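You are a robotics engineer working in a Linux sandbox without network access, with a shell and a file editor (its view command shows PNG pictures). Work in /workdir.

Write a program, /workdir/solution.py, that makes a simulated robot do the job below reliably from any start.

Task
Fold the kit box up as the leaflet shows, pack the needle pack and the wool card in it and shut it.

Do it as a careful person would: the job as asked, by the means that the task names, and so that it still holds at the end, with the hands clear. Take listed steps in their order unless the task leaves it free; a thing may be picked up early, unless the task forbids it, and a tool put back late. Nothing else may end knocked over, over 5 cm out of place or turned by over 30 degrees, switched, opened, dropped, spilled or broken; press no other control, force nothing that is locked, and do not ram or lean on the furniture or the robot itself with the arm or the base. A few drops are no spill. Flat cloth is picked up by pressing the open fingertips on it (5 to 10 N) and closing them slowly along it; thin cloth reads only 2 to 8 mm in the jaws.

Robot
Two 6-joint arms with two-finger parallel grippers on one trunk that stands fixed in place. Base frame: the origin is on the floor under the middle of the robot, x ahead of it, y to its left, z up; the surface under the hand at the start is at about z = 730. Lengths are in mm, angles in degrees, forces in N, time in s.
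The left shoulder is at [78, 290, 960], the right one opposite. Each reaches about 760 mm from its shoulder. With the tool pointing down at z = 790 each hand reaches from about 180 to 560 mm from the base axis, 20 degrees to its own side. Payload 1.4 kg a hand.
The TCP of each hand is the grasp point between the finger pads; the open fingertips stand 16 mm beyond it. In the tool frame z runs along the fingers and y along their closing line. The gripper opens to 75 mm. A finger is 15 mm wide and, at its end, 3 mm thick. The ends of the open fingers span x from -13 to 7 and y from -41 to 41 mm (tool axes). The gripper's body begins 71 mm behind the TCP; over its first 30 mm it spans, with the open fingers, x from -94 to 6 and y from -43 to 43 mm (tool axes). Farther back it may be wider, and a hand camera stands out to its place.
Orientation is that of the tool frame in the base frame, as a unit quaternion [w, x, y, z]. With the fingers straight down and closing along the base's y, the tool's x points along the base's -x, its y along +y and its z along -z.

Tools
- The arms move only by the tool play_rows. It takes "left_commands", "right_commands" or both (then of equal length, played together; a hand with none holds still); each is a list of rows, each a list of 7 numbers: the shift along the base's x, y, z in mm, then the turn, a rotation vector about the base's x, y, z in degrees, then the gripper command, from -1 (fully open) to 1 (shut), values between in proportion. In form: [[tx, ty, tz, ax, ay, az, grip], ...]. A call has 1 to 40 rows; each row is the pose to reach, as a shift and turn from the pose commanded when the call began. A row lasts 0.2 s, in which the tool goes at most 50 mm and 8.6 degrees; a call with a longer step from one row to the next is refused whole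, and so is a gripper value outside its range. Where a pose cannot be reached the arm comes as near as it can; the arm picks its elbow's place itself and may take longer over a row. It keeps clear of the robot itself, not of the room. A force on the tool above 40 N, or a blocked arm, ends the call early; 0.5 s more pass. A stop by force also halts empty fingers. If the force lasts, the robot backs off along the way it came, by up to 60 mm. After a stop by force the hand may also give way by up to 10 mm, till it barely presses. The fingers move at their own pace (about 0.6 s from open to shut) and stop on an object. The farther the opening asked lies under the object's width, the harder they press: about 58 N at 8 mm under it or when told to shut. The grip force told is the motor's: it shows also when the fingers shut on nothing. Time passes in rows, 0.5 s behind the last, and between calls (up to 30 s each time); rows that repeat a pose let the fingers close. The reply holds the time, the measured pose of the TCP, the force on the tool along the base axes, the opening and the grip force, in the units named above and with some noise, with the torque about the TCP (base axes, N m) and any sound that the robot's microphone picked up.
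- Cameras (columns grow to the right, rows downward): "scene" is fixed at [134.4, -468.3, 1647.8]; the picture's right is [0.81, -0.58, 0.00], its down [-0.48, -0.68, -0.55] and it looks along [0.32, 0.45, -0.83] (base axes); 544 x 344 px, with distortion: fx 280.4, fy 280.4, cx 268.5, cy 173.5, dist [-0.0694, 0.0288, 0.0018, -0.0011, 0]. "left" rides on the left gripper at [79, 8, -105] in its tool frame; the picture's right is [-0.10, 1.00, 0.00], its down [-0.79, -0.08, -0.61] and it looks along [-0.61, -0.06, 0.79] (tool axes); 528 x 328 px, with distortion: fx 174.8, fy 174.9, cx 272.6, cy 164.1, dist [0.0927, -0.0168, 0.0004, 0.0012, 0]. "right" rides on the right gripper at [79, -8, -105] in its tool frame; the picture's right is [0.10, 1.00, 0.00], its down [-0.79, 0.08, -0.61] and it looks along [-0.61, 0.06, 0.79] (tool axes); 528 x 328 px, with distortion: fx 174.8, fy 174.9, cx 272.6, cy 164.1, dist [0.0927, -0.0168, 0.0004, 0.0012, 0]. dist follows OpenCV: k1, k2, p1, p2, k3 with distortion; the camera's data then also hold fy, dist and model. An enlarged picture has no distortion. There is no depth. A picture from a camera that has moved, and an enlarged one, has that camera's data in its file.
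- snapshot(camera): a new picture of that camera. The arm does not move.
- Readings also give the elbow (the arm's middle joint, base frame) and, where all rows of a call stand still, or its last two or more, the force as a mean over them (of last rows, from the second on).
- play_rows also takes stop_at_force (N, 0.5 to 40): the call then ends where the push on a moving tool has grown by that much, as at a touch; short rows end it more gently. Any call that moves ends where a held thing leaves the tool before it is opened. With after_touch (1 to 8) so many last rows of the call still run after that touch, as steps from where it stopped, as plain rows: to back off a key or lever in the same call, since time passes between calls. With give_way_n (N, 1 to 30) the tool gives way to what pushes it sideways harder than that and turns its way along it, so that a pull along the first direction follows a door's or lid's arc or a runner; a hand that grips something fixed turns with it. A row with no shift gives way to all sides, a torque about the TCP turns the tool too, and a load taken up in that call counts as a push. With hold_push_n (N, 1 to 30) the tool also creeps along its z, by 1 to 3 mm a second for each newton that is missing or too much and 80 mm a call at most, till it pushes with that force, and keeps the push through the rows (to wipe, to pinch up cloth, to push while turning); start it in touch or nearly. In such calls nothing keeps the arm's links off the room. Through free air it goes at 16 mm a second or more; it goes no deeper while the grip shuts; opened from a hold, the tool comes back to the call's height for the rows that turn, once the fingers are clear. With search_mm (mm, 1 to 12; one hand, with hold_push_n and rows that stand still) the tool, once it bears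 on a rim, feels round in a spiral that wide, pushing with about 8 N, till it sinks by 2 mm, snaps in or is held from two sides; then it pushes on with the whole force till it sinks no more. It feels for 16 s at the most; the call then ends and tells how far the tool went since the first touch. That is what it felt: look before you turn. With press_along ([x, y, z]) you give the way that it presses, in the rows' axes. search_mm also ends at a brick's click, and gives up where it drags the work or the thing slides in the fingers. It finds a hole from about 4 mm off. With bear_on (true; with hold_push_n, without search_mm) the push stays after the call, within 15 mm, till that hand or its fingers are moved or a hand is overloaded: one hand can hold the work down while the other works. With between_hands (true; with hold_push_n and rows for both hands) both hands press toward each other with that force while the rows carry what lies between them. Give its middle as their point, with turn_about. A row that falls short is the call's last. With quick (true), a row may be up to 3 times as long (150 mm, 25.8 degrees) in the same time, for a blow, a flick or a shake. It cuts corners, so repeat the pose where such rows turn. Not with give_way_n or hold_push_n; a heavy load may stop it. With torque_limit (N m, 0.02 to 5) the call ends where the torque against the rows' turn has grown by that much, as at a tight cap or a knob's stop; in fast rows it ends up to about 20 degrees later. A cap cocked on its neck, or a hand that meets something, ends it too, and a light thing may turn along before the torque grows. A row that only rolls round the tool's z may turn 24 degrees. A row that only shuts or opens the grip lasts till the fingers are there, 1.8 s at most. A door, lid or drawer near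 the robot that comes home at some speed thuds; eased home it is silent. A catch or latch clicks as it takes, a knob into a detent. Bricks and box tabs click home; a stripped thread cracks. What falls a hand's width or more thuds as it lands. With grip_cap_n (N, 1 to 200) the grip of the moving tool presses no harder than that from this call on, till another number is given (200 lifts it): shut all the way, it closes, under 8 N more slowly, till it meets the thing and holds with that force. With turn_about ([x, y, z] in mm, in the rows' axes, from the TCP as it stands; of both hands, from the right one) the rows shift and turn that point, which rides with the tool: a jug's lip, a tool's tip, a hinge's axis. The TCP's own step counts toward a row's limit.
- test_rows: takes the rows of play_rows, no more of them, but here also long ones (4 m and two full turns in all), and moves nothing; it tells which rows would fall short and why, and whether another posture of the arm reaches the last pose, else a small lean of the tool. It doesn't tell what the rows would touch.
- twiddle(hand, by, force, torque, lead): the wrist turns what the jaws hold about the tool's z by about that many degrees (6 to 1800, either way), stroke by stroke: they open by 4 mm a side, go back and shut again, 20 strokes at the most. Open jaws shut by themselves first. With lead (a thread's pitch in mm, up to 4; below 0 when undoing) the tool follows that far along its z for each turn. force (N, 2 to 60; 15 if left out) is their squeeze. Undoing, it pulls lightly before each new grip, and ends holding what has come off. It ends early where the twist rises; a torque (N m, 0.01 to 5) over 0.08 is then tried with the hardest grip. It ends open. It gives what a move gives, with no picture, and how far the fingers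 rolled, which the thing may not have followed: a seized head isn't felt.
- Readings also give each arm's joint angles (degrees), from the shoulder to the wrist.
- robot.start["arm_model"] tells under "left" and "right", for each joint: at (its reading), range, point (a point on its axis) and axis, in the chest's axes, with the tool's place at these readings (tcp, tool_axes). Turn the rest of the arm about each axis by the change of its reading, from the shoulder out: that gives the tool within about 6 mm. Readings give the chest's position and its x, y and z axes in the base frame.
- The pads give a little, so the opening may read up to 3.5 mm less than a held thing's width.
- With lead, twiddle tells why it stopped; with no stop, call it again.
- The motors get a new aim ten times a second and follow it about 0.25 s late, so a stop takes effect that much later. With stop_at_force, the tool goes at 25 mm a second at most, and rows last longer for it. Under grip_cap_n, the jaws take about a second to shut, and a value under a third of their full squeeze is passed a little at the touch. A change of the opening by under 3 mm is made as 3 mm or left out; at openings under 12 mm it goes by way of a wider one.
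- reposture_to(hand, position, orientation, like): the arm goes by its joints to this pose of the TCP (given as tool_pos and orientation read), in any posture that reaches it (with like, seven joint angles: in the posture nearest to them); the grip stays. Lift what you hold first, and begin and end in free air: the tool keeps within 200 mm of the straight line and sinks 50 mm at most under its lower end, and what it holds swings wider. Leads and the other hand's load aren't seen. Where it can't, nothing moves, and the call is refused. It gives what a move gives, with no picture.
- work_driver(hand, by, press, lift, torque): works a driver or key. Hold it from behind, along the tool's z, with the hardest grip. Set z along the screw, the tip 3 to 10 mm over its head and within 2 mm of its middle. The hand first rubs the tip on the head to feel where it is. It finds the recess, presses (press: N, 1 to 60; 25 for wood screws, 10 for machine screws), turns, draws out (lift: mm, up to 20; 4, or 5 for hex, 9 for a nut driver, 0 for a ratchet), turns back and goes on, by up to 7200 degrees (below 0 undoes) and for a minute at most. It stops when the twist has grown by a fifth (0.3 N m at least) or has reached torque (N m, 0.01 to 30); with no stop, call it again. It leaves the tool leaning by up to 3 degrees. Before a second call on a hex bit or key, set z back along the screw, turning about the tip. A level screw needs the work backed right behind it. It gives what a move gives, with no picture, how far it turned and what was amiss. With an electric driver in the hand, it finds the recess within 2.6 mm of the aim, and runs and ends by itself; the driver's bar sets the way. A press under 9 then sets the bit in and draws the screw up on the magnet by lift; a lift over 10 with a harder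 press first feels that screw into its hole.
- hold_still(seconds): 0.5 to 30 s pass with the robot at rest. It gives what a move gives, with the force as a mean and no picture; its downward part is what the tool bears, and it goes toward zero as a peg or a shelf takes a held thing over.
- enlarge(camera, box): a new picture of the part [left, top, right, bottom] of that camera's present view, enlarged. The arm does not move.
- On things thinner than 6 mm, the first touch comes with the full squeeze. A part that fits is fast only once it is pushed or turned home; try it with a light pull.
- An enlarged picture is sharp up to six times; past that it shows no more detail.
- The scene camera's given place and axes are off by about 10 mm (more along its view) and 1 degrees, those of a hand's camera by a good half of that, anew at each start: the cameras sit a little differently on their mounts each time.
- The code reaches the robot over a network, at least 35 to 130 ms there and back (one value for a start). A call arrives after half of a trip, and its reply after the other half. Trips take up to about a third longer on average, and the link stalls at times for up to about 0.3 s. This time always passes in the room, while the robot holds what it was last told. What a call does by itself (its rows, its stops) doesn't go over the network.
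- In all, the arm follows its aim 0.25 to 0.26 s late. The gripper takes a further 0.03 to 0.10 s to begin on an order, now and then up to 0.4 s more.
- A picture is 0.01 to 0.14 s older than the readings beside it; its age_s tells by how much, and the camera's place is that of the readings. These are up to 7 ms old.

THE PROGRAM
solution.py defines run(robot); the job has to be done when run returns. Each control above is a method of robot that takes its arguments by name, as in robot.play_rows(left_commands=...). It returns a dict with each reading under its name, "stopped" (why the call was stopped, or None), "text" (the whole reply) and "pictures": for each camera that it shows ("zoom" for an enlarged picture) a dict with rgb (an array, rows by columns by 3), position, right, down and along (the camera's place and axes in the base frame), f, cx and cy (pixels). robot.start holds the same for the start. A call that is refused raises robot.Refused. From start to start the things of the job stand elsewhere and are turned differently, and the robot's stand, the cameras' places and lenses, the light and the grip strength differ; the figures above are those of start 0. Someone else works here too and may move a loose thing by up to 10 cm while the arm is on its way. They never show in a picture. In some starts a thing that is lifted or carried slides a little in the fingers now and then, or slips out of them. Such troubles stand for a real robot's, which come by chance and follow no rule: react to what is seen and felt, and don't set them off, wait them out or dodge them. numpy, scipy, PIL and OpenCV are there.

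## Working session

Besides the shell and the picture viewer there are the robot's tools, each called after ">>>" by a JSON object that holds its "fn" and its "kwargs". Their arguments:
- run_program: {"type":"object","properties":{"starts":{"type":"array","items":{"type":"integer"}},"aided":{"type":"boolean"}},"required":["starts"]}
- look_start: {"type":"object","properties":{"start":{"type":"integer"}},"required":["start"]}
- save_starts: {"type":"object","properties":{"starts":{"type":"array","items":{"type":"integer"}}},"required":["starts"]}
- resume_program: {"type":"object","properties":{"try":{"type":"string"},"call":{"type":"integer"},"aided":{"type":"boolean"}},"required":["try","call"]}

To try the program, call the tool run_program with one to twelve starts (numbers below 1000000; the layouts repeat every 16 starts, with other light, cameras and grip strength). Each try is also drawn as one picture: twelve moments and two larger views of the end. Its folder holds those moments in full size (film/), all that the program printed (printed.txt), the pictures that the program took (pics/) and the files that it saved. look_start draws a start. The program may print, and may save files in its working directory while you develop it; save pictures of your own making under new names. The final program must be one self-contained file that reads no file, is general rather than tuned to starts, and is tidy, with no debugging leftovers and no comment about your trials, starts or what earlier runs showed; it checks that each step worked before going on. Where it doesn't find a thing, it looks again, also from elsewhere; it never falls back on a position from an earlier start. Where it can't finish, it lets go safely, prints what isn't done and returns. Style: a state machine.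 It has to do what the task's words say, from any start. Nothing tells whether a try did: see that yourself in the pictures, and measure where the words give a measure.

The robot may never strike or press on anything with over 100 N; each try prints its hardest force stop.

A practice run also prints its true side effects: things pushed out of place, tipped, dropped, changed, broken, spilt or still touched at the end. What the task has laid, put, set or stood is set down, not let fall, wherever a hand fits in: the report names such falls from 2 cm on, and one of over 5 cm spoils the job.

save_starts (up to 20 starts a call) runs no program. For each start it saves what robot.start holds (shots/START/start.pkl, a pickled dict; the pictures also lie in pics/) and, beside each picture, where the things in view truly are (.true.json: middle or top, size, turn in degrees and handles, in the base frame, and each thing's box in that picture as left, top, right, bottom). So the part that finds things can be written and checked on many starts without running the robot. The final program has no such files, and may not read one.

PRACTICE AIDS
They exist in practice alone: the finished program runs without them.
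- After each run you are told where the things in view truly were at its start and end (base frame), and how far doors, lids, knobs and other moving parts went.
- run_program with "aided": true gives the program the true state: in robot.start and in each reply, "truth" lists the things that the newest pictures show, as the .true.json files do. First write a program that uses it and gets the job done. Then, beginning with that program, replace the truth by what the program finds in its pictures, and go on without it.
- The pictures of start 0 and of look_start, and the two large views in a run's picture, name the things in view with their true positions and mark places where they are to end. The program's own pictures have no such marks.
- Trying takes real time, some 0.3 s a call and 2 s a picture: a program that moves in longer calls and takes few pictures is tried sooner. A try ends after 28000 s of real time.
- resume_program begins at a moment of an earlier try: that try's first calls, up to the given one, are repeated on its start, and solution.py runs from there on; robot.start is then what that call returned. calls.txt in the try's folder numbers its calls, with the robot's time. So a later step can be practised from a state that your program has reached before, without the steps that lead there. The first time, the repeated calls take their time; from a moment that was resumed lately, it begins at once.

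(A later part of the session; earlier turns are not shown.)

>>> {"fn": "run_program", "kwargs": {"starts": [17,20,22,23,24,25,26,27,28,29,30,31], "aided": true}}

```text
start 17: the program ran to its end; ended at 2231 s after 1060 calls; force stops 0; side effects: none; picture: runs/085_start17/film.png
truly, at the start (base frame, mm): kit box middle [404.0, 8.0, 731.0], turned 32.0 degrees; needle pack middle [506.0, -290.0, 740.0], turned -146.0 degrees; kit box inside top [403.0, 10.0, 733.0], turned 32.0 degrees; wool card middle [445.0, 330.0, 739.0], turned -92.0 degrees; thread reel middle [527.0, -540.0, 751.0], turned -90.0 degrees; kit box lid flap middle [250.0, 256.0, 731.0], turned to 0.0 degrees (shut 90.0, open 0.0); yellow t-shirt middle [415.0, -810.0, 732.0], its own corners (two of the hem, then the upper outer ends) [[233.0, -945.0, 732.0], [233.0, -676.0, 735.0], [503.0, -601.0, 733.0], [503.0, -1019.0, 733.0]], the middle of its top edge [576.0, -810.0, 732.0], 100% lying open; kit box right lid wing middle [383.0, 234.0, 731.0], turned to 0.0 degrees (shut 90.0, open 0.0); kit box lid middle [299.0, 177.0, 731.0], turned to 0.0 degrees (shut 90.0, open 0.0); kit box left front ear middle [363.0, -138.0, 731.0], turned to -0.0 degrees (shut 90.0, open 0.0)
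truly, at the end (base frame, mm): kit box middle [400.0, -29.0, 731.0], turned 5.0 degrees; needle pack middle [396.0, 11.0, 743.0], turned -177.0 degrees; wool card middle [402.0, -44.0, 742.0], turned -175.0 degrees; thread reel middle [527.0, -540.0, 751.0], turned -90.0 degrees; kit box left front ear middle [349.0, -106.0, 757.0], turned to 89.6 degrees (shut 90.0, open 0.0); yellow t-shirt middle [415.0, -810.0, 732.0], its own corners (two of the hem, then the upper outer ends) [[233.0, -945.0, 732.0], [233.0, -676.0, 735.0], [503.0, -601.0, 733.0], [503.0, -1019.0, 733.0]], the middle of its top edge [576.0, -810.0, 732.0], 100% lying open; kit box wall top middle [406.0, -102.0, 783.0], turned to 82.2 degrees (shut 90.0, open 0.0); kit box front wall middle [406.0, -105.0, 757.0], turned to 89.5 degrees (shut 90.0, open 0.0)
truly, parts that move: kit box lid flap turns from 90 (shut) to 0 (open) degrees: 0 at the start, 0 to 121.8 on the way, 85 at the end; kit box right lid wing turns from 90 (shut) to 0 (open) degrees: 0 at the start, 0 to 151.1 on the way, 88 at the end; kit box lid turns from 90 (shut) to 0 (open) degrees: 0 at the start, -1.1 to 94.9 on the way, 94.8 at the end; kit box left front ear turns from 90 (shut) to 0 (open) degrees: -0 at the start, -50.6 to 157.7 on the way, 89.6 at the end; kit box back wall turns from 90 (shut) to 0 (open) degrees: 0 at the start, -2.7 to 90.5 on the way, 87.9 at the end; kit box left lid wing turns from 90 (shut) to 0 (open) degrees: 0 at the start, 0 to 151 on the way, 88 at the end; kit box left back ear turns from 90 (shut) to 0 (open) degrees: 0 at the start, -50.9 to 156.3 on the way, 89.5 at the end; kit box right back ear turns from 90 (shut) to 0 (open) degrees: 0 at the start, -40.8 to 157.1 on the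 way, 89.8 at the end
While folding the wings and the flap of the lid: the robot stopped a move.
The box is folded, packed and shut.

start 20: the program ran to its end; ended at 2307 s after 1100 calls; force stops 1, the hardest at 40 N; side effects: none; picture: runs/085_start20/film.png
truly, at the start (base frame, mm): kit box middle [415.0, 18.0, 731.0], turned 20.0 degrees; needle pack middle [502.0, -238.0, 740.0], turned 60.0 degrees; kit box inside top [415.0, 19.0, 733.0], turned 20.0 degrees; wool card middle [431.0, 401.0, 739.0], turned 16.0 degrees; kit box lid middle [346.0, 204.0, 731.0], turned to 0.0 degrees (shut 90.0, open 0.0); kit box lid flap middle [313.0, 291.0, 731.0], turned to 0.0 degrees (shut 90.0, open 0.0); kit box left lid wing middle [249.0, 172.0, 731.0], turned to 0.0 degrees (shut 90.0, open 0.0); kit box right lid wing middle [440.0, 243.0, 731.0], turned to 0.0 degrees (shut 90.0, open 0.0); kit box back wall middle [380.0, 113.0, 731.0], turned to -0.0 degrees (shut 90.0, open 0.0); kit box left back ear middle [275.0, 74.0, 731.0], turned to 0.0 degrees (shut 90.0, open 0.0); kit box right back ear middle [485.0, 152.0, 731.0], turned to 0.0 degrees (shut 90.0, open 0.0); kit box left side middle [310.0, -22.0, 731.0], turned to -0.0 degrees (shut 90.0, open 0.0); kit box right side middle [520.0, 57.0, 731.0], turned to -0.0 degrees (shut 90.0, open 0.0); thread reel middle [527.0, -540.0, 751.0], turned -90.0 degrees; kit box front wall middle [451.0, -78.0, 731.0], turned to -0.0 degrees (shut 90.0, open 0.0); kit box left front ear middle [346.0, -118.0, 731.0], turned to -0.0 degrees (shut 90.0, open 0.0)
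truly, at the end (base frame, mm): kit box middle [409.0, -49.0, 731.0], turned 4.0 degrees; needle pack middle [410.0, -8.0, 743.0], turned 2.0 degrees; kit box inside top [409.0, -47.0, 733.0], turned 4.0 degrees; wool card middle [410.0, -62.0, 742.0], turned 4.0 degrees; thread reel middle [527.0, -540.0, 751.0], turned -90.0 degrees; yellow t-shirt middle [415.0, -810.0, 732.0], its own corners (two of the hem, then the upper outer ends) [[233.0, -945.0, 732.0], [233.0, -676.0, 735.0], [503.0, -601.0, 733.0], [503.0, -1019.0, 733.0]], the middle of its top edge [576.0, -810.0, 732.0], 100% lying open; kit box wall top middle [414.0, -122.0, 783.0], turned to 82.2 degrees (shut 90.0, open 0.0); kit box front wall middle [414.0, -126.0, 757.0], turned to 89.5 degrees (shut 90.0, open 0.0); kit box inner wall middle [414.0, -119.0, 758.0], turned to 96.9 degrees (shut 90.0, open 0.0)
truly, parts that move: kit box lid turns from 90 (shut) to 0 (open) degrees: 0 at the start, -0.9 to 95 on the way, 94.9 at the end; kit box lid flap turns from 90 (shut) to 0 (open) degrees: 0 at the start, 0 to 146.6 on the way, 84.8 at the end; kit box left lid wing turns from 90 (shut) to 0 (open) degrees: 0 at the start, 0 to 152.8 on the way, 88 at the end; kit box right lid wing turns from 90 (shut) to 0 (open) degrees: 0 at the start, 0 to 151.4 on the way, 88 at the end; kit box back wall turns from 90 (shut) to 0 (open) degrees: -0 at the start, -1.8 to 90.5 on the way, 87.7 at the end; kit box left back ear turns from 90 (shut) to 0 (open) degrees: 0 at the start, -41.3 to 156.3 on the way, 89.6 at the end; kit box right back ear turns from 90 (shut) to 0 (open) degrees: 0 at the start, -49.8 to 156.5 on the way, 89.5 at the end; kit box left side turns from 90 (shut) to 0 (open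) degrees: -0 at the start, -0 to 152.5 on the way, 89.7 at the end
While folding the sides up: the robot stopped a move.
While folding the wings and the flap of the lid: the robot stopped a move.
The box is folded, packed and shut.

start 22: the program ran to its end; ended at 2098 s after 1014 calls; force stops 0; side effects: none; picture: runs/085_start22/film.png
truly, at the start (base frame, mm): kit box middle [375.0, 128.0, 731.0], turned -3.0 degrees; needle pack middle [472.0, -206.0, 740.0], turned -117.0 degrees; kit box inside top [375.0, 130.0, 733.0], turned -3.0 degrees; wool card middle [490.0, 497.0, 739.0], turned -166.0 degrees; thread reel middle [527.0, -440.0, 751.0], turned -90.0 degrees; kit box left lid wing middle [283.0, 335.0, 731.0], turned to 0.0 degrees (shut 90.0, open 0.0); kit box lid flap middle [389.0, 420.0, 731.0], turned to 0.0 degrees (shut 90.0, open 0.0); yellow t-shirt middle [415.0, -710.0, 732.0], its own corners (two of the hem, then the upper outer ends) [[233.0, -845.0, 732.0], [233.0, -576.0, 735.0], [503.0, -501.0, 733.0], [503.0, -919.0, 733.0]], the middle of its top edge [576.0, -710.0, 732.0], 100% lying open; kit box lid middle [384.0, 327.0, 731.0], turned to 0.0 degrees (shut 90.0, open 0.0); kit box left back ear middle [268.0, 235.0, 731.0], turned to 0.0 degrees (shut 90.0, open 0.0); kit box back wall middle [380.0, 230.0, 731.0], turned to -0.0 degrees (shut 90.0, open 0.0); kit box right lid wing middle [486.0, 326.0, 731.0], turned to 0.0 degrees (shut 90.0, open 0.0)
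truly, at the end (base frame, mm): kit box middle [407.0, -56.0, 731.0], turned 3.0 degrees; needle pack middle [405.0, -16.0, 743.0], turned -178.0 degrees; kit box inside top [406.0, -54.0, 733.0], turned 3.0 degrees; wool card middle [409.0, -72.0, 742.0], turned -177.0 degrees; thread reel middle [527.0, -440.0, 751.0], turned -90.0 degrees; yellow t-shirt middle [415.0, -710.0, 732.0], its own corners (two of the hem, then the upper outer ends) [[233.0, -845.0, 732.0], [233.0, -576.0, 735.0], [503.0, -501.0, 733.0], [503.0, -919.0, 733.0]], the middle of its top edge [576.0, -710.0, 732.0], 100% lying open; kit box wall top middle [411.0, -129.0, 783.0], turned to 83.1 degrees (shut 90.0, open 0.0); kit box front wall middle [411.0, -132.0, 757.0], turned to 89.5 degrees (shut 90.0, open 0.0); kit box inner wall middle [410.0, -125.0, 758.0], turned to 96.0 degrees (shut 90.0, open 0.0); kit box lid flap middle [410.0, -121.0, 757.0], turned to 85.6 degrees (shut 90.0, open 0.0)
truly, parts that move: kit box left lid wing turns from 90 (shut) to 0 (open) degrees: 0 at the start, 0 to 163.1 on the way, 90.5 at the end; kit box lid flap turns from 90 (shut) to 0 (open) degrees: 0 at the start, 0 to 149.4 on the way, 85.6 at the end; kit box lid turns from 90 (shut) to 0 (open) degrees: 0 at the start, -0.9 to 94.5 on the way, 94.2 at the end; kit box left back ear turns from 90 (shut) to 0 (open) degrees: 0 at the start, -44.3 to 156.5 on the way, 89.6 at the end; kit box back wall turns from 90 (shut) to 0 (open) degrees: -0 at the start, -4.3 to 90.5 on the way, 87.7 at the end; kit box right lid wing turns from 90 (shut) to 0 (open) degrees: 0 at the start, 0 to 167.1 on the way, 96.8 at the end; kit box left side turns from 90 (shut) to 0 (open) degrees: -0 at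 the start, -0 to 153.4 on the way, 89.7 at the end; kit box left front ear turns from 90 (shut) to 0 (open) degrees: -0 at the start, -43.9 to 156.7 on the way, 89.6 at the end
While folding the sides up: the robot stopped a move.
While folding the sides up: the robot stopped a move.
The box is folded, packed and shut.

start 23: the program ran to its end; ended at 2179 s after 1066 calls; force stops 1, the hardest at 40 N; side effects: none; picture: runs/085_start23/film.png
truly, at the start (base frame, mm): kit box middle [437.0, -26.0, 731.0], turned -3.0 degrees; needle pack middle [560.0, -330.0, 740.0], turned 102.0 degrees; kit box inside top [438.0, -24.0, 733.0], turned -3.0 degrees; wool card middle [488.0, 358.0, 739.0], turned -7.0 degrees; kit box left back ear middle [331.0, 82.0, 731.0], turned to 0.0 degrees (shut 90.0, open 0.0); kit box left lid wing middle [347.0, 182.0, 731.0], turned to 0.0 degrees (shut 90.0, open 0.0); kit box left side middle [325.0, -20.0, 731.0], turned to -0.0 degrees (shut 90.0, open 0.0); kit box back wall middle [443.0, 76.0, 731.0], turned to -0.0 degrees (shut 90.0, open 0.0); kit box lid middle [449.0, 173.0, 731.0], turned to 0.0 degrees (shut 90.0, open 0.0); kit box lid flap middle [454.0, 265.0, 731.0], turned to 0.0 degrees (shut 90.0, open 0.0); thread reel middle [577.0, -590.0, 751.0], turned -90.0 degrees; kit box left front ear middle [320.0, -122.0, 731.0], turned to -0.0 degrees (shut 90.0, open 0.0); kit box right back ear middle [555.0, 69.0, 731.0], turned to 0.0 degrees (shut 90.0, open 0.0); kit box right lid wing middle [550.0, 171.0, 731.0], turned to 0.0 degrees (shut 90.0, open 0.0); kit box front wall middle [432.0, -128.0, 731.0], turned to -0.0 degrees (shut 90.0, open 0.0); kit box right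 side middle [549.0, -32.0, 731.0], turned to -0.0 degrees (shut 90.0, open 0.0)
truly, at the end (base frame, mm): kit box middle [405.0, -31.0, 731.0], turned 4.0 degrees; needle pack middle [406.0, 8.0, 743.0], turned -177.0 degrees; kit box inside top [405.0, -29.0, 733.0], turned 4.0 degrees; wool card middle [408.0, -50.0, 742.0], turned 4.0 degrees; thread reel middle [577.0, -590.0, 751.0], turned -90.0 degrees; kit box left front ear middle [352.0, -108.0, 757.0], turned to 89.6 degrees (shut 90.0, open 0.0); kit box wall top middle [410.0, -104.0, 783.0], turned to 81.9 degrees (shut 90.0, open 0.0)
truly, parts that move: kit box left back ear turns from 90 (shut) to 0 (open) degrees: 0 at the start, -47 to 157.7 on the way, 89.8 at the end; kit box left lid wing turns from 90 (shut) to 0 (open) degrees: 0 at the start, 0 to 155.2 on the way, 88.4 at the end; kit box left side turns from 90 (shut) to 0 (open) degrees: -0 at the start, -0 to 154.2 on the way, 89.7 at the end; kit box back wall turns from 90 (shut) to 0 (open) degrees: -0 at the start, -1.8 to 90.5 on the way, 87.9 at the end; kit box lid turns from 90 (shut) to 0 (open) degrees: 0 at the start, -1.1 to 94.8 on the way, 94.7 at the end; kit box lid flap turns from 90 (shut) to 0 (open) degrees: 0 at the start, 0 to 121.3 on the way, 85.1 at the end; kit box left front ear turns from 90 (shut) to 0 (open) degrees: -0 at the start, -46.7 to 156.2 on the way, 89.6 at the end; kit box right back ear turns from 90 (shut) to 0 (open) degrees: 0 at the start, -42.7 to 156.6 on the way, 89.8 at the end
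While folding the sides up: the robot stopped a move.
While folding the wings and the flap of the lid: the robot stopped a move.
The box is folded, packed and shut.

start 24: the program ran to its end; ended at 2269 s after 1086 calls; force stops 3, the hardest at 40 N; side effects: none; picture: runs/085_start24/film.png
truly, at the start (base frame, mm): kit box middle [512.0, 70.0, 731.0], turned -173.0 degrees; needle pack middle [659.0, -326.0, 740.0], turned 150.0 degrees; kit box inside top [512.0, 68.0, 733.0], turned -173.0 degrees; wool card middle [578.0, 352.0, 739.0], turned -74.0 degrees; kit box right lid wing middle [434.0, -143.0, 731.0], turned to 0.0 degrees (shut 90.0, open 0.0); kit box lid flap middle [545.0, -220.0, 731.0], turned to 0.0 degrees (shut 90.0, open 0.0); kit box inner wall middle [493.0, 228.0, 731.0], turned to -0.0 degrees (shut 90.0, open 0.0); kit box right front ear middle [388.0, 159.0, 731.0], turned to -0.0 degrees (shut 90.0, open 0.0)
truly, at the end (base frame, mm): kit box middle [411.0, 32.0, 731.0], turned 176.0 degrees
truly, parts that move: kit box right lid wing turns from 90 (shut) to 0 (open) degrees: 0 at the start, 0 to 164.7 on the way, 89.5 at the end; kit box lid flap turns from 90 (shut) to 0 (open) degrees: 0 at the start, 0 to 126.8 on the way, 84.8 at the end; kit box inner wall turns from 90 (shut) to 0 (open) degrees: -0 at the start, -0 to 107.8 on the way, 94.9 at the end; kit box right front ear turns from 90 (shut) to 0 (open) degrees: -0 at the start, -56.7 to 156.7 on the way, 89.6 at the end; kit box right side turns from 90 (shut) to 0 (open) degrees: -0 at the start, -0 to 157.5 on the way, 89.7 at the end; kit box wall top turns from 90 (shut) to 0 (open) degrees: -0 at the start, -1.6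 to 97.8 on the way, 84.3 at the end; kit box front wall turns from 90 (shut) to 0 (open) degrees: -0 at the start, -0.8 to 90.6 on the way, 89.5 at the end; kit box right back ear turns from 90 (shut) to 0 (open) degrees: 0 at the start, -57 to 155.1 on the way, 89.7 at the end
While folding the sides up: the robot stopped a move.
While folding the sides up: the robot stopped a move.
While folding the sides up: the robot stopped a move.
While folding the sides up: the robot stopped a move.
While folding the wings and the flap of the lid: the robot stopped a move.
While folding the wings and the flap of the lid: the robot stopped a move.
The box is folded, packed and shut.

start 25: the program ran to its end; ended at 2347 s after 1153 calls; force stops 6, the hardest at 40 N; side effects: none; picture: runs/085_start25/film.png
truly, at the start (base frame, mm): kit box middle [368.0, 71.0, 731.0], turned 35.0 degrees; needle pack middle [400.0, -234.0, 740.0], turned -7.0 degrees; kit box inside top [367.0, 72.0, 733.0], turned 35.0 degrees; wool card middle [466.0, 472.0, 739.0], turned 154.0 degrees; kit box left front ear middle [335.0, -77.0, 731.0], turned to -0.0 degrees (shut 90.0, open 0.0); kit box left side middle [276.0, 6.0, 731.0], turned to -0.0 degrees (shut 90.0, open 0.0); kit box front wall middle [427.0, -13.0, 731.0], turned to -0.0 degrees (shut 90.0, open 0.0); kit box wall top middle [443.0, -36.0, 731.0], turned to 0.0 degrees (shut 90.0, open 0.0); kit box inner wall middle [460.0, -60.0, 731.0], turned to 0.0 degrees (shut 90.0, open 0.0); kit box back wall middle [309.0, 154.0, 731.0], turned to 0.0 degrees (shut 90.0, open 0.0); kit box lid middle [253.0, 234.0, 731.0], turned to 0.0 degrees (shut 90.0, open 0.0); kit box left back ear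 middle [217.0, 89.0, 731.0], turned to 0.0 degrees (shut 90.0, open 0.0); kit box left lid wing middle [168.0, 178.0, 731.0], turned to 0.0 degrees (shut 90.0, open 0.0); kit box right back ear middle [400.0, 219.0, 731.0], turned to 0.0 degrees (shut 90.0, open 0.0); kit box right lid wing middle [334.0, 295.0, 731.0], turned to 0.0 degrees (shut 90.0, open 0.0); kit box lid flap middle [200.0, 309.0, 731.0], turned to 0.0 degrees (shut 90.0, open 0.0)
truly, at the end (base frame, mm): kit box middle [401.0, -48.0, 731.0], turned 4.0 degrees; needle pack middle [395.0, -10.0, 743.0], turned 4.0 degrees; kit box inside top [401.0, -46.0, 733.0], turned 4.0 degrees; wool card middle [399.0, -66.0, 742.0], turned -176.0 degrees; thread reel middle [477.0, -490.0, 751.0], turned -90.0 degrees; yellow t-shirt middle [366.0, -760.0, 732.0], its own corners (two of the hem, then the upper outer ends) [[183.0, -895.0, 732.0], [184.0, -626.0, 735.0], [453.0, -551.0, 733.0], [453.0, -969.0, 733.0]], the middle of its top edge [526.0, -760.0, 732.0], 100% lying open; kit box left front ear middle [350.0, -125.0, 757.0], turned to 89.6 degrees (shut 90.0, open 0.0); kit box wall top middle [407.0, -121.0, 783.0], turned to 83.2 degrees (shut 90.0, open 0.0); kit box front wall middle [407.0, -124.0, 757.0], turned to 89.5 degrees (shut 90.0, open 0.0); kit box inner wall middle [407.0, -117.0, 758.0], turned to 96.0 degrees (shut 90.0, open 0.0); kit box lid flap middle [407.0, -113.0, 764.0], turned to 87.9 degrees (shut 90.0, open 0.0)
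truly, parts that move: kit box left front ear turns from 90 (shut) to 0 (open) degrees: -0 at the start, -44.2 to 156.6 on the way, 89.6 at the end; kit box left side turns from 90 (shut) to 0 (open) degrees: -0 at the start, -0 to 153.5 on the way, 89.6 at the end; kit box front wall turns from 90 (shut) to 0 (open) degrees: -0 at the start, -1.6 to 90.5 on the way, 89.5 at the end; kit box wall top turns from 90 (shut) to 0 (open) degrees: 0 at the start, -1.9 to 97.6 on the way, 83.2 at the end; kit box inner wall turns from 90 (shut) to 0 (open) degrees: 0 at the start, 0 to 110.3 on the way, 96 at the end; kit box back wall turns from 90 (shut) to 0 (open) degrees: 0 at the start, -2.7 to 90.5 on the way, 87.5 at the end; kit box lid turns from 90 (shut) to 0 (open) degrees: 0 at the start, -1 to 92.4 on the way, 91.6 at the end; kit box left back ear turns from 90 (shut) to 0 (open) degrees: 0 at the start, -44.6 to 157.2 on the way, 89.4 at the end
While folding the sides up: the robot stopped a move.
While folding the sides up: the robot stopped a move.
While folding the sides up: the robot stopped a move.
While folding the sides up: the robot stopped a move.
While folding the sides up: the robot stopped a move.
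While folding the sides up: the robot stopped a move.
While folding the wings and the flap of the lid: the robot stopped a move.
While folding the wings and the flap of the lid: the robot stopped a move.
The box is folded, packed and shut.

start 26: the program ran to its end; ended at 2107 s after 1048 calls; force stops 0; side effects: none; picture: runs/085_start26/film.png
truly, at the start (base frame, mm): kit box middle [463.0, -15.0, 731.0], turned -11.0 degrees; needle pack middle [587.0, -294.0, 740.0], turned -75.0 degrees; kit box inside top [463.0, -14.0, 733.0], turned -11.0 degrees; wool card middle [600.0, 351.0, 739.0], turned -35.0 degrees; kit box lid flap middle [521.0, 271.0, 731.0], turned to 0.0 degrees (shut 90.0, open 0.0); kit box left lid wing middle [404.0, 203.0, 731.0], turned to 0.0 degrees (shut 90.0, open 0.0); kit box inner wall middle [431.0, -172.0, 731.0], turned to -0.0 degrees (shut 90.0, open 0.0); kit box lid middle [502.0, 180.0, 731.0], turned to 0.0 degrees (shut 90.0, open 0.0); kit box wall top middle [437.0, -144.0, 731.0], turned to -0.0 degrees (shut 90.0, open 0.0); thread reel middle [627.0, -590.0, 751.0], turned -90.0 degrees
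truly, at the end (base frame, mm): kit box middle [414.0, -33.0, 731.0], turned 4.0 degrees; needle pack middle [410.0, 3.0, 743.0], turned 3.0 degrees; kit box inside top [414.0, -31.0, 733.0], turned 4.0 degrees; wool card middle [413.0, -54.0, 742.0], turned 3.0 degrees; kit box left front ear middle [362.0, -110.0, 757.0], turned to 89.6 degrees (shut 90.0, open 0.0)
truly, parts that move: kit box lid flap turns from 90 (shut) to 0 (open) degrees: 0 at the start, 0 to 152 on the way, 85.8 at the end; kit box left lid wing turns from 90 (shut) to 0 (open) degrees: 0 at the start, 0 to 147.7 on the way, 88 at the end; kit box inner wall turns from 90 (shut) to 0 (open) degrees: -0 at the start, -0 to 111.2 on the way, 97 at the end; kit box lid turns from 90 (shut) to 0 (open) degrees: 0 at the start, -0.9 to 94.2 on the way, 94.1 at the end; kit box wall top turns from 90 (shut) to 0 (open) degrees: -0 at the start, -1.4 to 97.7 on the way, 82.1 at the end; kit box left back ear turns from 90 (shut) to 0 (open) degrees: 0 at the start, -44.9 to 157.3 on the way, 89.6 at the end; kit box left side turns from 90 (shut) to 0 (open) degrees: -0 at the start, -0 to 153.7 on the way, 89.6 at the end; kit box back wall turns from 90 (shut) to 0 (open) degrees: -0 at the start, -3.8 to 90.5 on the way, 88.5 at the end
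The box is folded, packed and shut.

start 27: the program ran to its end; ended at 2366 s after 1186 calls; force stops 1, the hardest at 49 N; side effects: none; picture: runs/085_start27/film.png
truly, at the start (base frame, mm): kit box middle [416.0, -19.0, 731.0], turned 19.0 degrees; needle pack middle [476.0, -303.0, 740.0], turned 166.0 degrees; kit box inside top [415.0, -17.0, 733.0], turned 19.0 degrees; wool card middle [447.0, 360.0, 739.0], turned -44.0 degrees; kit box left front ear middle [344.0, -153.0, 731.0], turned to -0.0 degrees (shut 90.0, open 0.0); kit box left side middle [310.0, -56.0, 731.0], turned to -0.0 degrees (shut 90.0, open 0.0); kit box front wall middle [450.0, -116.0, 731.0], turned to -0.0 degrees (shut 90.0, open 0.0); kit box wall top middle [459.0, -143.0, 731.0], turned to -0.0 degrees (shut 90.0, open 0.0); kit box left back ear middle [276.0, 40.0, 731.0], turned to 0.0 degrees (shut 90.0, open 0.0); kit box inner wall middle [469.0, -170.0, 731.0], turned to -0.0 degrees (shut 90.0, open 0.0); kit box lid middle [350.0, 169.0, 731.0], turned to 0.0 degrees (shut 90.0, open 0.0); kit box left lid wing middle [253.0, 138.0, 731.0], turned to 0.0 degrees (shut 90.0, open 0.0); kit box back wall middle [382.0, 77.0, 731.0], turned to -0.0 degrees (shut 90.0, open 0.0); kit box lid flap middle [319.0, 256.0, 731.0], turned to 0.0 degrees (shut 90.0, open 0.0); kit box right lid wing middle [445.0, 206.0, 731.0], turned to 0.0 degrees (shut 90.0, open 0.0); kit box right front ear middle [555.0, -79.0, 731.0], turned to -0.0 degrees (shut 90.0, open 0.0)
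truly, at the end (base frame, mm): kit box middle [415.0, -43.0, 731.0], turned 0.0 degrees; needle pack middle [415.0, -5.0, 743.0], turned 179.0 degrees; kit box inside top [415.0, -41.0, 733.0], turned 0.0 degrees; wool card middle [412.0, -60.0, 742.0], turned 0.0 degrees; thread reel middle [527.0, -540.0, 751.0], turned -90.0 degrees; yellow t-shirt middle [415.0, -810.0, 732.0], its own corners (two of the hem, then the upper outer ends) [[233.0, -945.0, 732.0], [233.0, -676.0, 735.0], [503.0, -601.0, 733.0], [503.0, -1019.0, 733.0]], the middle of its top edge [576.0, -810.0, 732.0], 100% lying open; kit box left front ear middle [358.0, -116.0, 757.0], turned to 89.6 degrees (shut 90.0, open 0.0); kit box wall top middle [415.0, -117.0, 783.0], turned to 81.2 degrees (shut 90.0, open 0.0)
truly, parts that move: kit box left front ear turns from 90 (shut) to 0 (open) degrees: -0 at the start, -43.1 to 156.5 on the way, 89.6 at the end; kit box left side turns from 90 (shut) to 0 (open) degrees: -0 at the start, -0 to 153.2 on the way, 89.7 at the end; kit box front wall turns from 90 (shut) to 0 (open) degrees: -0 at the start, -2.7 to 90.5 on the way, 89.5 at the end; kit box wall top turns from 90 (shut) to 0 (open) degrees: -0 at the start, -1.6 to 97.7 on the way, 81.2 at the end; kit box left back ear turns from 90 (shut) to 0 (open) degrees: 0 at the start, -43.4 to 156.5 on the way, 89.7 at the end; kit box inner wall turns from 90 (shut) to 0 (open) degrees: -0 at the start, -0 to 108.5 on the way, 97.9 at the end; kit box lid turns from 90 (shut) to 0 (open) degrees: 0 at the start, -0.3 to 94.9 on the way, 94.5 at the end; kit box left lid wing turns from 90 (shut) to 0 (open) degrees: 0 at the start, 0 to 166.1 on the way, 90.9 at the end
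While folding the sides up: the robot stopped a move.
While folding the wings and the flap of the lid: the robot stopped a move.
While folding the wings and the flap of the lid: the robot stopped a move.
While folding the wings and the flap of the lid: the robot stopped a move.
While folding the wings and the flap of the lid: the robot stopped a move.
The box is folded, packed and shut.

start 28: the program ran to its end; ended at 2285 s after 1085 calls; force stops 2, the hardest at 40 N; side effects: none; picture: runs/085_start28/film.png
truly, at the start (base frame, mm): kit box middle [426.0, 23.0, 731.0], turned 11.0 degrees; needle pack middle [486.0, -282.0, 740.0], turned 149.0 degrees; kit box inside top [426.0, 24.0, 733.0], turned 11.0 degrees; wool card middle [454.0, 383.0, 739.0], turned 6.0 degrees; kit box left lid wing middle [288.0, 202.0, 731.0], turned to 0.0 degrees (shut 90.0, open 0.0); kit box left back ear middle [296.0, 101.0, 731.0], turned to 0.0 degrees (shut 90.0, open 0.0); kit box left front ear middle [335.0, -99.0, 731.0], turned to -0.0 degrees (shut 90.0, open 0.0); kit box lid middle [388.0, 218.0, 731.0], turned to 0.0 degrees (shut 90.0, open 0.0); kit box left side middle [316.0, 1.0, 731.0], turned to -0.0 degrees (shut 90.0, open 0.0); kit box back wall middle [406.0, 123.0, 731.0], turned to -0.0 degrees (shut 90.0, open 0.0); kit box lid flap middle [370.0, 309.0, 731.0], turned to 0.0 degrees (shut 90.0, open 0.0); kit box front wall middle [445.0, -78.0, 731.0], turned to -0.0 degrees (shut 90.0, open 0.0); kit box wall top middle [451.0, -106.0, 731.0], turned to -0.0 degrees (shut 90.0, open 0.0); kit box right lid wing middle [487.0, 241.0, 731.0], turned to 0.0 degrees (shut 90.0, open 0.0); kit box inner wall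 middle [456.0, -134.0, 731.0], turned to -0.0 degrees (shut 90.0, open 0.0); kit box right back ear middle [516.0, 144.0, 731.0], turned to 0.0 degrees (shut 90.0, open 0.0)
truly, at the end (base frame, mm): kit box middle [411.0, -51.0, 731.0], turned 3.0 degrees; needle pack middle [408.0, -16.0, 743.0], turned -178.0 degrees; kit box inside top [411.0, -50.0, 733.0], turned 3.0 degrees; wool card middle [414.0, -71.0, 742.0], turned 3.0 degrees; kit box wall top middle [415.0, -125.0, 783.0], turned to 83.3 degrees (shut 90.0, open 0.0); kit box front wall middle [416.0, -128.0, 757.0], turned to 89.5 degrees (shut 90.0, open 0.0); kit box inner wall middle [415.0, -121.0, 758.0], turned to 95.8 degrees (shut 90.0, open 0.0)
truly, parts that move: kit box left lid wing turns from 90 (shut) to 0 (open) degrees: 0 at the start, 0 to 151.6 on the way, 88 at the end; kit box left back ear turns from 90 (shut) to 0 (open) degrees: 0 at the start, -49.7 to 157.6 on the way, 89.8 at the end; kit box left front ear turns from 90 (shut) to 0 (open) degrees: -0 at the start, -49.3 to 157.5 on the way, 89.6 at the end; kit box lid turns from 90 (shut) to 0 (open) degrees: 0 at the start, -0.8 to 94.9 on the way, 94.7 at the end; kit box left side turns from 90 (shut) to 0 (open) degrees: -0 at the start, -0 to 155.2 on the way, 89.7 at the end; kit box back wall turns from 90 (shut) to 0 (open) degrees: -0 at the start, -2.8 to 90.5 on the way, 87.7 at the end; kit box lid flap turns from 90 (shut) to 0 (open) degrees: 0 at the start, 0 to 132.4 on the way, 85 at the end; kit box front wall turns from 90 (shut) to 0 (open) degrees: -0 at the start, -3.3 to 90.5 on the way, 89.5 at the end
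While folding the sides up: the robot stopped a move.
While folding the wings and the flap of the lid: the robot stopped a move.
While folding the wings and the flap of the lid: the robot stopped a move.
The box is folded, packed and shut.

start 29: the program ran to its end; ended at 1915 s after 924 calls; force stops 1, the hardest at 40 N; side effects: none; picture: runs/085_start29/film.png
truly, at the start (base frame, mm): kit box middle [437.0, -40.0, 731.0], turned -7.0 degrees; needle pack middle [436.0, -327.0, 740.0], turned -57.0 degrees; kit box inside top [438.0, -38.0, 733.0], turned -7.0 degrees; wool card middle [612.0, 381.0, 739.0], turned -78.0 degrees; kit box left front ear middle [314.0, -129.0, 731.0], turned to -0.0 degrees (shut 90.0, open 0.0); kit box wall top middle [422.0, -170.0, 731.0], turned to -0.0 degrees (shut 90.0, open 0.0); kit box inner wall middle [419.0, -198.0, 731.0], turned to -0.0 degrees (shut 90.0, open 0.0); kit box front wall middle [426.0, -141.0, 731.0], turned to -0.0 degrees (shut 90.0, open 0.0); kit box left side middle [326.0, -27.0, 731.0], turned to -0.0 degrees (shut 90.0, open 0.0); kit box right front ear middle [537.0, -154.0, 731.0], turned to -0.0 degrees (shut 90.0, open 0.0); kit box right side middle [549.0, -53.0, 731.0], turned to -0.0 degrees (shut 90.0, open 0.0); kit box left back ear middle [338.0, 74.0, 731.0], turned to 0.0 degrees (shut 90.0, open 0.0); kit box back wall middle [449.0, 62.0, 731.0], turned to -0.0 degrees (shut 90.0, open 0.0); kit box right back ear middle [560.0, 48.0, 731.0], turned to 0.0 degrees (shut 90.0, open 0.0); kit box lid flap middle [471.0, 250.0, 731.0], turned to 0.0 degrees (shut 90.0, open 0.0); kit box left lid wing middle [360.0, 173.0, 731.0], turned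 to 0.0 degrees (shut 90.0, open 0.0)
truly, at the end (base frame, mm): kit box middle [408.0, -47.0, 731.0], turned 3.0 degrees; needle pack middle [407.0, -8.0, 743.0], turned 3.0 degrees; kit box inside top [408.0, -45.0, 733.0], turned 3.0 degrees; wool card middle [412.0, -65.0, 742.0], turned -178.0 degrees; thread reel middle [527.0, -590.0, 751.0], turned -90.0 degrees; kit box left front ear middle [355.0, -123.0, 757.0], turned to 89.6 degrees (shut 90.0, open 0.0); kit box wall top middle [412.0, -121.0, 783.0], turned to 82.1 degrees (shut 90.0, open 0.0); kit box front wall middle [412.0, -124.0, 757.0], turned to 89.5 degrees (shut 90.0, open 0.0); kit box inner wall middle [412.0, -117.0, 758.0], turned to 97.0 degrees (shut 90.0, open 0.0); kit box lid flap middle [412.0, -112.0, 756.0], turned to 85.3 degrees (shut 90.0, open 0.0)
truly, parts that move: kit box left front ear turns from 90 (shut) to 0 (open) degrees: -0 at the start, -50.3 to 156.9 on the way, 89.6 at the end; kit box wall top turns from 90 (shut) to 0 (open) degrees: -0 at the start, -1.6 to 97.8 on the way, 82.1 at the end; kit box inner wall turns from 90 (shut) to 0 (open) degrees: -0 at the start, -0 to 109.4 on the way, 97 at the end; kit box front wall turns from 90 (shut) to 0 (open) degrees: -0 at the start, -1.9 to 90.5 on the way, 89.5 at the end; kit box left side turns from 90 (shut) to 0 (open) degrees: -0 at the start, -0 to 155.4 on the way, 89.8 at the end; kit box right front ear turns from 90 (shut) to 0 (open) degrees: -0 at the start, -35.1 to 155.7 on the way, 89.6 at the end; kit box right side turns from 90 (shut) to 0 (open) degrees: -0 at the start, -0 to 150.8 on the way, 89.7 at the end; kit box left back ear turns from 90 (shut) to 0 (open) degrees: 0 at the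 start, -50.6 to 156.8 on the way, 89.5 at the end
While folding the sides up: the robot stopped a move.
The box is folded, packed and shut.

start 30: the program ran to its end; ended at 2277 s after 1101 calls; force stops 0; side effects: none; picture: runs/085_start30/film.png
truly, at the start (base frame, mm): kit box middle [452.0, -86.0, 731.0], turned -27.0 degrees; needle pack middle [579.0, -345.0, 740.0], turned -76.0 degrees; kit box inside top [453.0, -85.0, 733.0], turned -27.0 degrees; wool card middle [528.0, 324.0, 739.0], turned 37.0 degrees; kit box inner wall middle [380.0, -229.0, 731.0], turned to -0.0 degrees (shut 90.0, open 0.0); kit box wall top middle [393.0, -203.0, 731.0], turned to -0.0 degrees (shut 90.0, open 0.0); kit box left lid wing middle [453.0, 140.0, 731.0], turned to 0.0 degrees (shut 90.0, open 0.0); kit box front wall middle [406.0, -177.0, 731.0], turned to -0.0 degrees (shut 90.0, open 0.0); kit box left front ear middle [306.0, -127.0, 731.0], turned to -0.0 degrees (shut 90.0, open 0.0); kit box right front ear middle [506.0, -228.0, 731.0], turned to -0.0 degrees (shut 90.0, open 0.0); kit box lid flap middle [583.0, 174.0, 731.0], turned to 0.0 degrees (shut 90.0, open 0.0)
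truly, at the end (base frame, mm): kit box middle [413.0, -25.0, 731.0], turned 4.0 degrees; needle pack middle [414.0, 15.0, 743.0], turned 3.0 degrees; kit box inside top [413.0, -23.0, 733.0], turned 4.0 degrees; wool card middle [415.0, -42.0, 742.0], turned 4.0 degrees; kit box left front ear middle [361.0, -102.0, 757.0], turned to 89.6 degrees (shut 90.0, open 0.0); kit box wall top middle [418.0, -98.0, 783.0], turned to 83.6 degrees (shut 90.0, open 0.0)
truly, parts that move: kit box inner wall turns from 90 (shut) to 0 (open) degrees: -0 at the start, -0 to 108.5 on the way, 95.5 at the end; kit box wall top turns from 90 (shut) to 0 (open) degrees: -0 at the start, -1.3 to 98 on the way, 83.6 at the end; kit box left lid wing turns from 90 (shut) to 0 (open) degrees: 0 at the start, 0 to 163.8 on the way, 90.8 at the end; kit box front wall turns from 90 (shut) to 0 (open) degrees: -0 at the start, -1.8 to 90.6 on the way, 89.5 at the end; kit box left front ear turns from 90 (shut) to 0 (open) degrees: -0 at the start, -46 to 157.4 on the way, 89.6 at the end; kit box right front ear turns from 90 (shut) to 0 (open) degrees: -0 at the start, -29.6 to 156.2 on the way, 89.6 at the end; kit box lid flap turns from 90 (shut) to 0 (open) degrees: 0 at the start, 0 to 142.5 on the way, 85.1 at the end; kit box left back ear turns from 90 (shut) to 0 (open) degrees: 0 at the start, -46.4 to 156.7 on the way, 89.5 at the end
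While folding the sides up: the robot stopped a move.
While folding the wings and the flap of the lid: the robot stopped a move.
The box is folded, packed and shut.

start 31: the program ran to its end; ended at 2163 s after 1087 calls; force stops 1, the hardest at 40 N; side effects: none; picture: runs/085_start31/film.png
truly, at the start (base frame, mm): kit box middle [443.0, 50.0, 731.0], turned -23.0 degrees; needle pack middle [490.0, -221.0, 740.0], turned -45.0 degrees; kit box inside top [443.0, 52.0, 733.0], turned -23.0 degrees; wool card middle [515.0, 435.0, 739.0], turned -1.0 degrees; kit box left back ear middle [379.0, 187.0, 731.0], turned to 0.0 degrees (shut 90.0, open 0.0); kit box left side middle [339.0, 93.0, 731.0], turned to -0.0 degrees (shut 90.0, open 0.0); kit box left lid wing middle [427.0, 276.0, 731.0], turned to 0.0 degrees (shut 90.0, open 0.0); kit box back wall middle [482.0, 144.0, 731.0], turned to -0.0 degrees (shut 90.0, open 0.0); kit box lid middle [520.0, 234.0, 731.0], turned to 0.0 degrees (shut 90.0, open 0.0); kit box left front ear middle [300.0, -1.0, 731.0], turned to -0.0 degrees (shut 90.0, open 0.0); kit box lid flap middle [556.0, 319.0, 731.0], turned to 0.0 degrees (shut 90.0, open 0.0); kit box front wall middle [403.0, -44.0, 731.0], turned to -0.0 degrees (shut 90.0, open 0.0); kit box right back ear middle [585.0, 100.0, 731.0], turned to 0.0 degrees (shut 90.0, open 0.0); kit box right lid wing middle [615.0, 197.0, 731.0], turned to 0.0 degrees (shut 90.0, open 0.0); kit box wall top middle [392.0, -71.0, 731.0], turned to -0.0 degrees (shut 90.0, open 0.0); kit box right side middle [546.0, 7.0, 731.0], turned to -0.0 degrees (shut 90.0, open 0.0)
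truly, at the end (base frame, mm): thread reel middle [577.0, -490.0, 751.0], turned -90.0 degrees; yellow t-shirt middle [465.0, -760.0, 732.0], its own corners (two of the hem, then the upper outer ends) [[283.0, -895.0, 732.0], [283.0, -626.0, 735.0], [553.0, -551.0, 733.0], [553.0, -969.0, 733.0]], the middle of its top edge [626.0, -760.0, 732.0], 100% lying open; kit box wall top middle [407.0, -110.0, 782.0], turned to 94.0 degrees (shut 90.0, open 0.0); kit box front wall middle [407.0, -113.0, 757.0], turned to 89.5 degrees (shut 90.0, open 0.0)
truly, parts that move: kit box left back ear turns from 90 (shut) to 0 (open) degrees: 0 at the start, -54.2 to 156.2 on the way, 89.5 at the end; kit box left side turns from 90 (shut) to 0 (open) degrees: -0 at the start, -0 to 156.5 on the way, 89.8 at the end; kit box left lid wing turns from 90 (shut) to 0 (open) degrees: 0 at the start, 0 to 155.6 on the way, 89 at the end; kit box back wall turns from 90 (shut) to 0 (open) degrees: -0 at the start, -3.1 to 90.5 on the way, 87.7 at the end; kit box lid turns from 90 (shut) to 0 (open) degrees: 0 at the start, -1 to 95 on the way, 94.9 at the end; kit box left front ear turns from 90 (shut) to 0 (open) degrees: -0 at the start, -53.9 to 157.2 on the way, 89.6 at the end; kit box lid flap turns from 90 (shut) to 0 (open) degrees: 0 at the start, 0 to 149.5 on the way, 84.8 at the end; kit box front wall turns from 90 (shut) to 0 (open) degrees: -0 at the start, -2.2 to 90.5 on the way, 89.5 at the end
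While shutting the lid: the robot stopped a move.
The box is folded, packed and shut.
```

```bash
cd /workdir; python3 sm.py 085 | cut -c1-260
```

```text
085_start17 edge210 make_:sho sides:sli4,rs6,swes2,ls5 ears:sli2,fole4 front:iw3,pulf wall_:benw inner:clickclick,locf lid_c:sli2,rlw4,blk,llw3,lf3 back_:note,lifl,swel pack:tra2 shut:shul | err [ 2. -7.] sd [1.8 1.5] q 0.87
    T 1 the robot stopped a move@lid_creases:1897/stroke:1321
    END None #1060 t=2230.6 real=1122 [400, -29] 5.0 t0 bw=88 fw=90 iw=97 lbe=90 lfe=90 llw=88 ls=90 l=95 lf=85 rbe=90 rfe=90 rlw=88 rs=90 wt=82 ([402.0, -44.0, 742.0], -175.0) ([396.0, 11.0, 743.0], -177.0)
085_start20 edge195 make_:sho sides:sli3,rs6,swes2,ls5,F40 ears:fole4,sli front:iw4,pulf wall_:benw inner:clickclick,locf lid_c:rlw4,blk,sli3,llw4,lf4 back_:lifl,swel pack:tra2 shut:shul | err [-6.  8.] sd [1.2 1.7] q 0.89
    T 1 the robot stopped a move@sides:1834/stroke:1321
    T 1 the robot stopped a move@lid_creases:1897/stroke:1321
    END None #1100 t=2307.1 real=1187 [409, -49] 4.0 t0 bw=88 fw=90 iw=97 lbe=90 lfe=90 llw=88 ls=90 l=95 lf=85 rbe=90 rfe=90 rlw=88 rs=90 wt=82 ([410.0, -62.0, 742.0], 4.0) ([410.0, -8.0, 743.0], 2.0)
085_start22 edge205 make_:sho sides:rs5,blk2,sli4,swes2,ls5 ears:sli2,fole4 front:iw3,pulf wall_:benw inner:clickclick,locf lid_c:rlw4,sli,llw4,lf4 back_:note,lifl,swel pack:tra2 shut:shul | err [ 1. -1.] sd [1.2 1.3] q 0.87
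    T 2 the robot stopped a move@sides:1834/stroke:1321
    END None #1014 t=2098.3 real=1105 [407, -56] 3.0 t0 bw=88 fw=90 iw=96 lbe=90 lfe=90 llw=90 ls=90 l=94 lf=86 rbe=90 rfe=90 rlw=97 rs=90 wt=83 ([409.0, -72.0, 742.0], -177.0) ([405.0, -16.0, 743.0], -178.0)
085_start23 edge260 make_: sides:sli4,rs5,swes2,ls6,F40 ears:sli2,fole4 front:iw2,pulf wall_:benw inner:clickclick,locf lid_c:sli4,rlw4,blk,llw3,lf3 back_:lifl,swel pack:tra2 shut:shul | err [ 4. -0.] sd [1.1 1.2] q 0.85
    T 1 the robot stopped a move@sides:1834/stroke:1321
    T 1 the robot stopped a move@lid_creases:1897/stroke:1323
    END None #1066 t=2178.6 real=1123 [405, -31] 4.0 t0 bw=88 fw=90 iw=97 lbe=90 lfe=90 llw=88 ls=90 l=95 lf=85 rbe=90 rfe=90 rlw=88 rs=90 wt=82 ([408.0, -50.0, 742.0], 4.0) ([406.0, 8.0, 743.0], -177.0)
085_start24 edge365 make_: sides:sli2,ls6,F403,blk,swes2,rs4 ears:sli2,fole4 front:iw2,pulf wall_:benw inner:clickclick,locf lid_c:llw4,blk2,sli3,rlw4,lf3 back_:lifl,swel pack:tra2 shut:shul | err [12. -2.] sd [1.7 1.6] q 0.75
    T 2 the robot stopped a move@sides:1834/stroke:1321
    T 2 the robot stopped a move@sides:1831/arrange_for:1824/arrange:1814/slide:1272
    T 2 the robot stopped a move@lid_creases:1897/stroke:1321
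    END None #1086 t=2269.1 real=1130 [411, 32] 176.0 t0 bw=88 fw=90 iw=95 lbe=90 lfe=90 llw=88 ls=90 l=95 lf=85 rbe=90 rfe=90 rlw=90 rs=90 wt=84 ([413.0, 54.0, 742.0], -3.0) ([410.0, -2.0, 743.0], 176.0)
085_start25 edge155 make_:sho sides:sli4,rs4,swes2,ls11,F406 ears:sli2,fole4 front:iw3,pulf wall_:benw inner:clickclick,locf lid_c:rlw4,blk2,sli2,llw4,lf4 back_:note,lifl,swel pack:tra2 shut:shul | err [-1.  1.] sd [1.3 1.3] q 0.85
    T 6 the robot stopped a move@sides:1834/stroke:1321
    T 2 the robot stopped a move@lid_creases:1897/stroke:1321
    END None #1153 t=2347.0 real=1245 [401, -48] 4.0 t0 bw=88 fw=90 iw=96 lbe=89 lfe=90 llw=90 ls=90 l=92 lf=88 rbe=90 rfe=90 rlw=89 rs=90 wt=83 ([399.0, -66.0, 742.0], -176.0) ([395.0, -10.0, 743.0], 4.0)
085_start26 edge310 make_: sides:sli3,rs5,swes2,ls4 ears:sli2,fole4 front:iw2,pulf wall_:benw inner:clickclick,locf lid_c:sli4,rlw4,llw4,lf4 back_:lifl,swel pack:tra2 shut:shul | err [7. 7.] sd [1.3 1.6] q 0.81
    END None #1048 t=2106.8 real=1150 [414, -33] 4.0 t0 bw=88 fw=90 iw=97 lbe=90 lfe=90 llw=88 ls=90 l=94 lf=86 rbe=91 rfe=90 rlw=95 rs=90 wt=82 ([413.0, -54.0, 742.0], 3.0) ([410.0, 3.0, 743.0], 3.0)
085_start27 edge195 make_: sides:sli4,rs5,blk,swes2,ls6 ears:sli2,fole4 front:iw2,pulf wall_:benw inner:clickclick,locf lid_c:rlw6,blk3,sli4,llw4,note,lf4 back_:lifl,swel pack:tra2 shut:shul | err [-8. 10.] sd [1.1 1.3] q 0.88
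    T 1 the robot stopped a move@sides:1834/stroke:1321
    T 2 the robot stopped a move@lid_creases:1897/stroke:1321
    T 1 the robot stopped a move@lid_creases:1897/stroke:1323
    T 1 the robot stopped a move@lid_creases:1897/stroke:1325
    END None #1186 t=2365.7 real=1214 [415, -43] 0.0 t0 bw=88 fw=90 iw=98 lbe=90 lfe=90 llw=91 ls=90 l=94 lf=85 rbe=90 rfe=90 rlw=97 rs=90 wt=81 ([412.0, -60.0, 742.0], 0.0) ([415.0, -5.0, 743.0], 179.0)
085_start28 edge260 make_: sides:sli2,rs5,swes2,F40,ls5 ears:sli,fole4 front:sli,iw4,pulf wall_:benw inner:clickclick,locf lid_c:rlw5,F40,sli3,blk,llw3,lf3 back_:note,lifl,swel pack:tra2 shut:shul | err [ 6. -1.] sd [1.2 1.3] q 0.9
    T 1 the robot stopped a move@sides:1831/arrange_for:1824/arrange:1814/slide:1281
    T 1 the robot stopped a move@lid_creases:1897/stroke:1321
    T 1 the robot stopped a move@lid_creases:1897/stroke:1323
    END None #1085 t=2284.5 real=1211 [411, -51] 3.0 t0 bw=88 fw=90 iw=96 lbe=90 lfe=90 llw=88 ls=90 l=95 lf=85 rbe=90 rfe=90 rlw=97 rs=90 wt=83 ([414.0, -71.0, 742.0], 3.0) ([408.0, -16.0, 743.0], -178.0)
085_start29 edge200 make_: sides:sli2,rs5,swes2,ls5,F40 ears:sli2,fole4 front:iw2,pulf wall_:benw inner:clickclick,locf lid_c:rlw4,llw3,lf3 back_:lifl,swel pack:tra2 shut:shul | err [-3. -4.] sd [1.3 1. ] q 0.89
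    T 1 the robot stopped a move@sides:1834/stroke:1321
    END None #924 t=1914.6 real=987 [408, -47] 3.0 t0 bw=88 fw=90 iw=97 lbe=90 lfe=90 llw=88 ls=90 l=94 lf=85 rbe=90 rfe=90 rlw=94 rs=90 wt=82 ([412.0, -65.0, 742.0], -178.0) ([407.0, -8.0, 743.0], 3.0)
085_start30 edge300 make_:sho sides:sli4,rs6,blk,swes2,ls5 ears:sli,fole4 front:iw2,pulf wall_:benw inner:clickclick,locf lid_c:rlw4,blk,sli3,llw5,lf4 back_:note,lifl,swel pack:tra2 shut:shul | err [-5. -3.] sd [1.6 1.3] q 0.79
    T 1 the robot stopped a move@sides:1834/stroke:1321
    T 1 the robot stopped a move@lid_creases:1897/stroke:1321
    END None #1101 t=2277.3 real=1151 [413, -25] 4.0 t0 bw=88 fw=90 iw=96 lbe=90 lfe=90 llw=91 ls=90 l=95 lf=85 rbe=90 rfe=90 rlw=88 rs=90 wt=84 ([415.0, -42.0, 742.0], 4.0) ([414.0, 15.0, 743.0], 3.0)
085_start31 edge245 make_:sho sides:body,sli5,rs5,swes2,ls5,note ears:fole4,sli front:iw3,pulf wall_:benw inner:clickclick,locf lid_c:rlw4,sli,llw4,lf4 back_:lifl,swel pack:tra2 shut:F40,shul | err [-6.  1.] sd [1.8 1.2] q 0.73
    T 1 the robot stopped a move@shut:1977/shut_lid:1568/step:1554
    END None #1087 t=2162.9 real=1154 [403, -36] 3.0 t0 bw=88 fw=90 iw=85 lbe=90 lfe=90 llw=89 ls=90 l=95 lf=85 rbe=90 rfe=90 rlw=90 rs=90 wt=94 ([410.0, -55.0, 742.0], 3.0) ([398.0, 0.0, 743.0], 3.0)
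```

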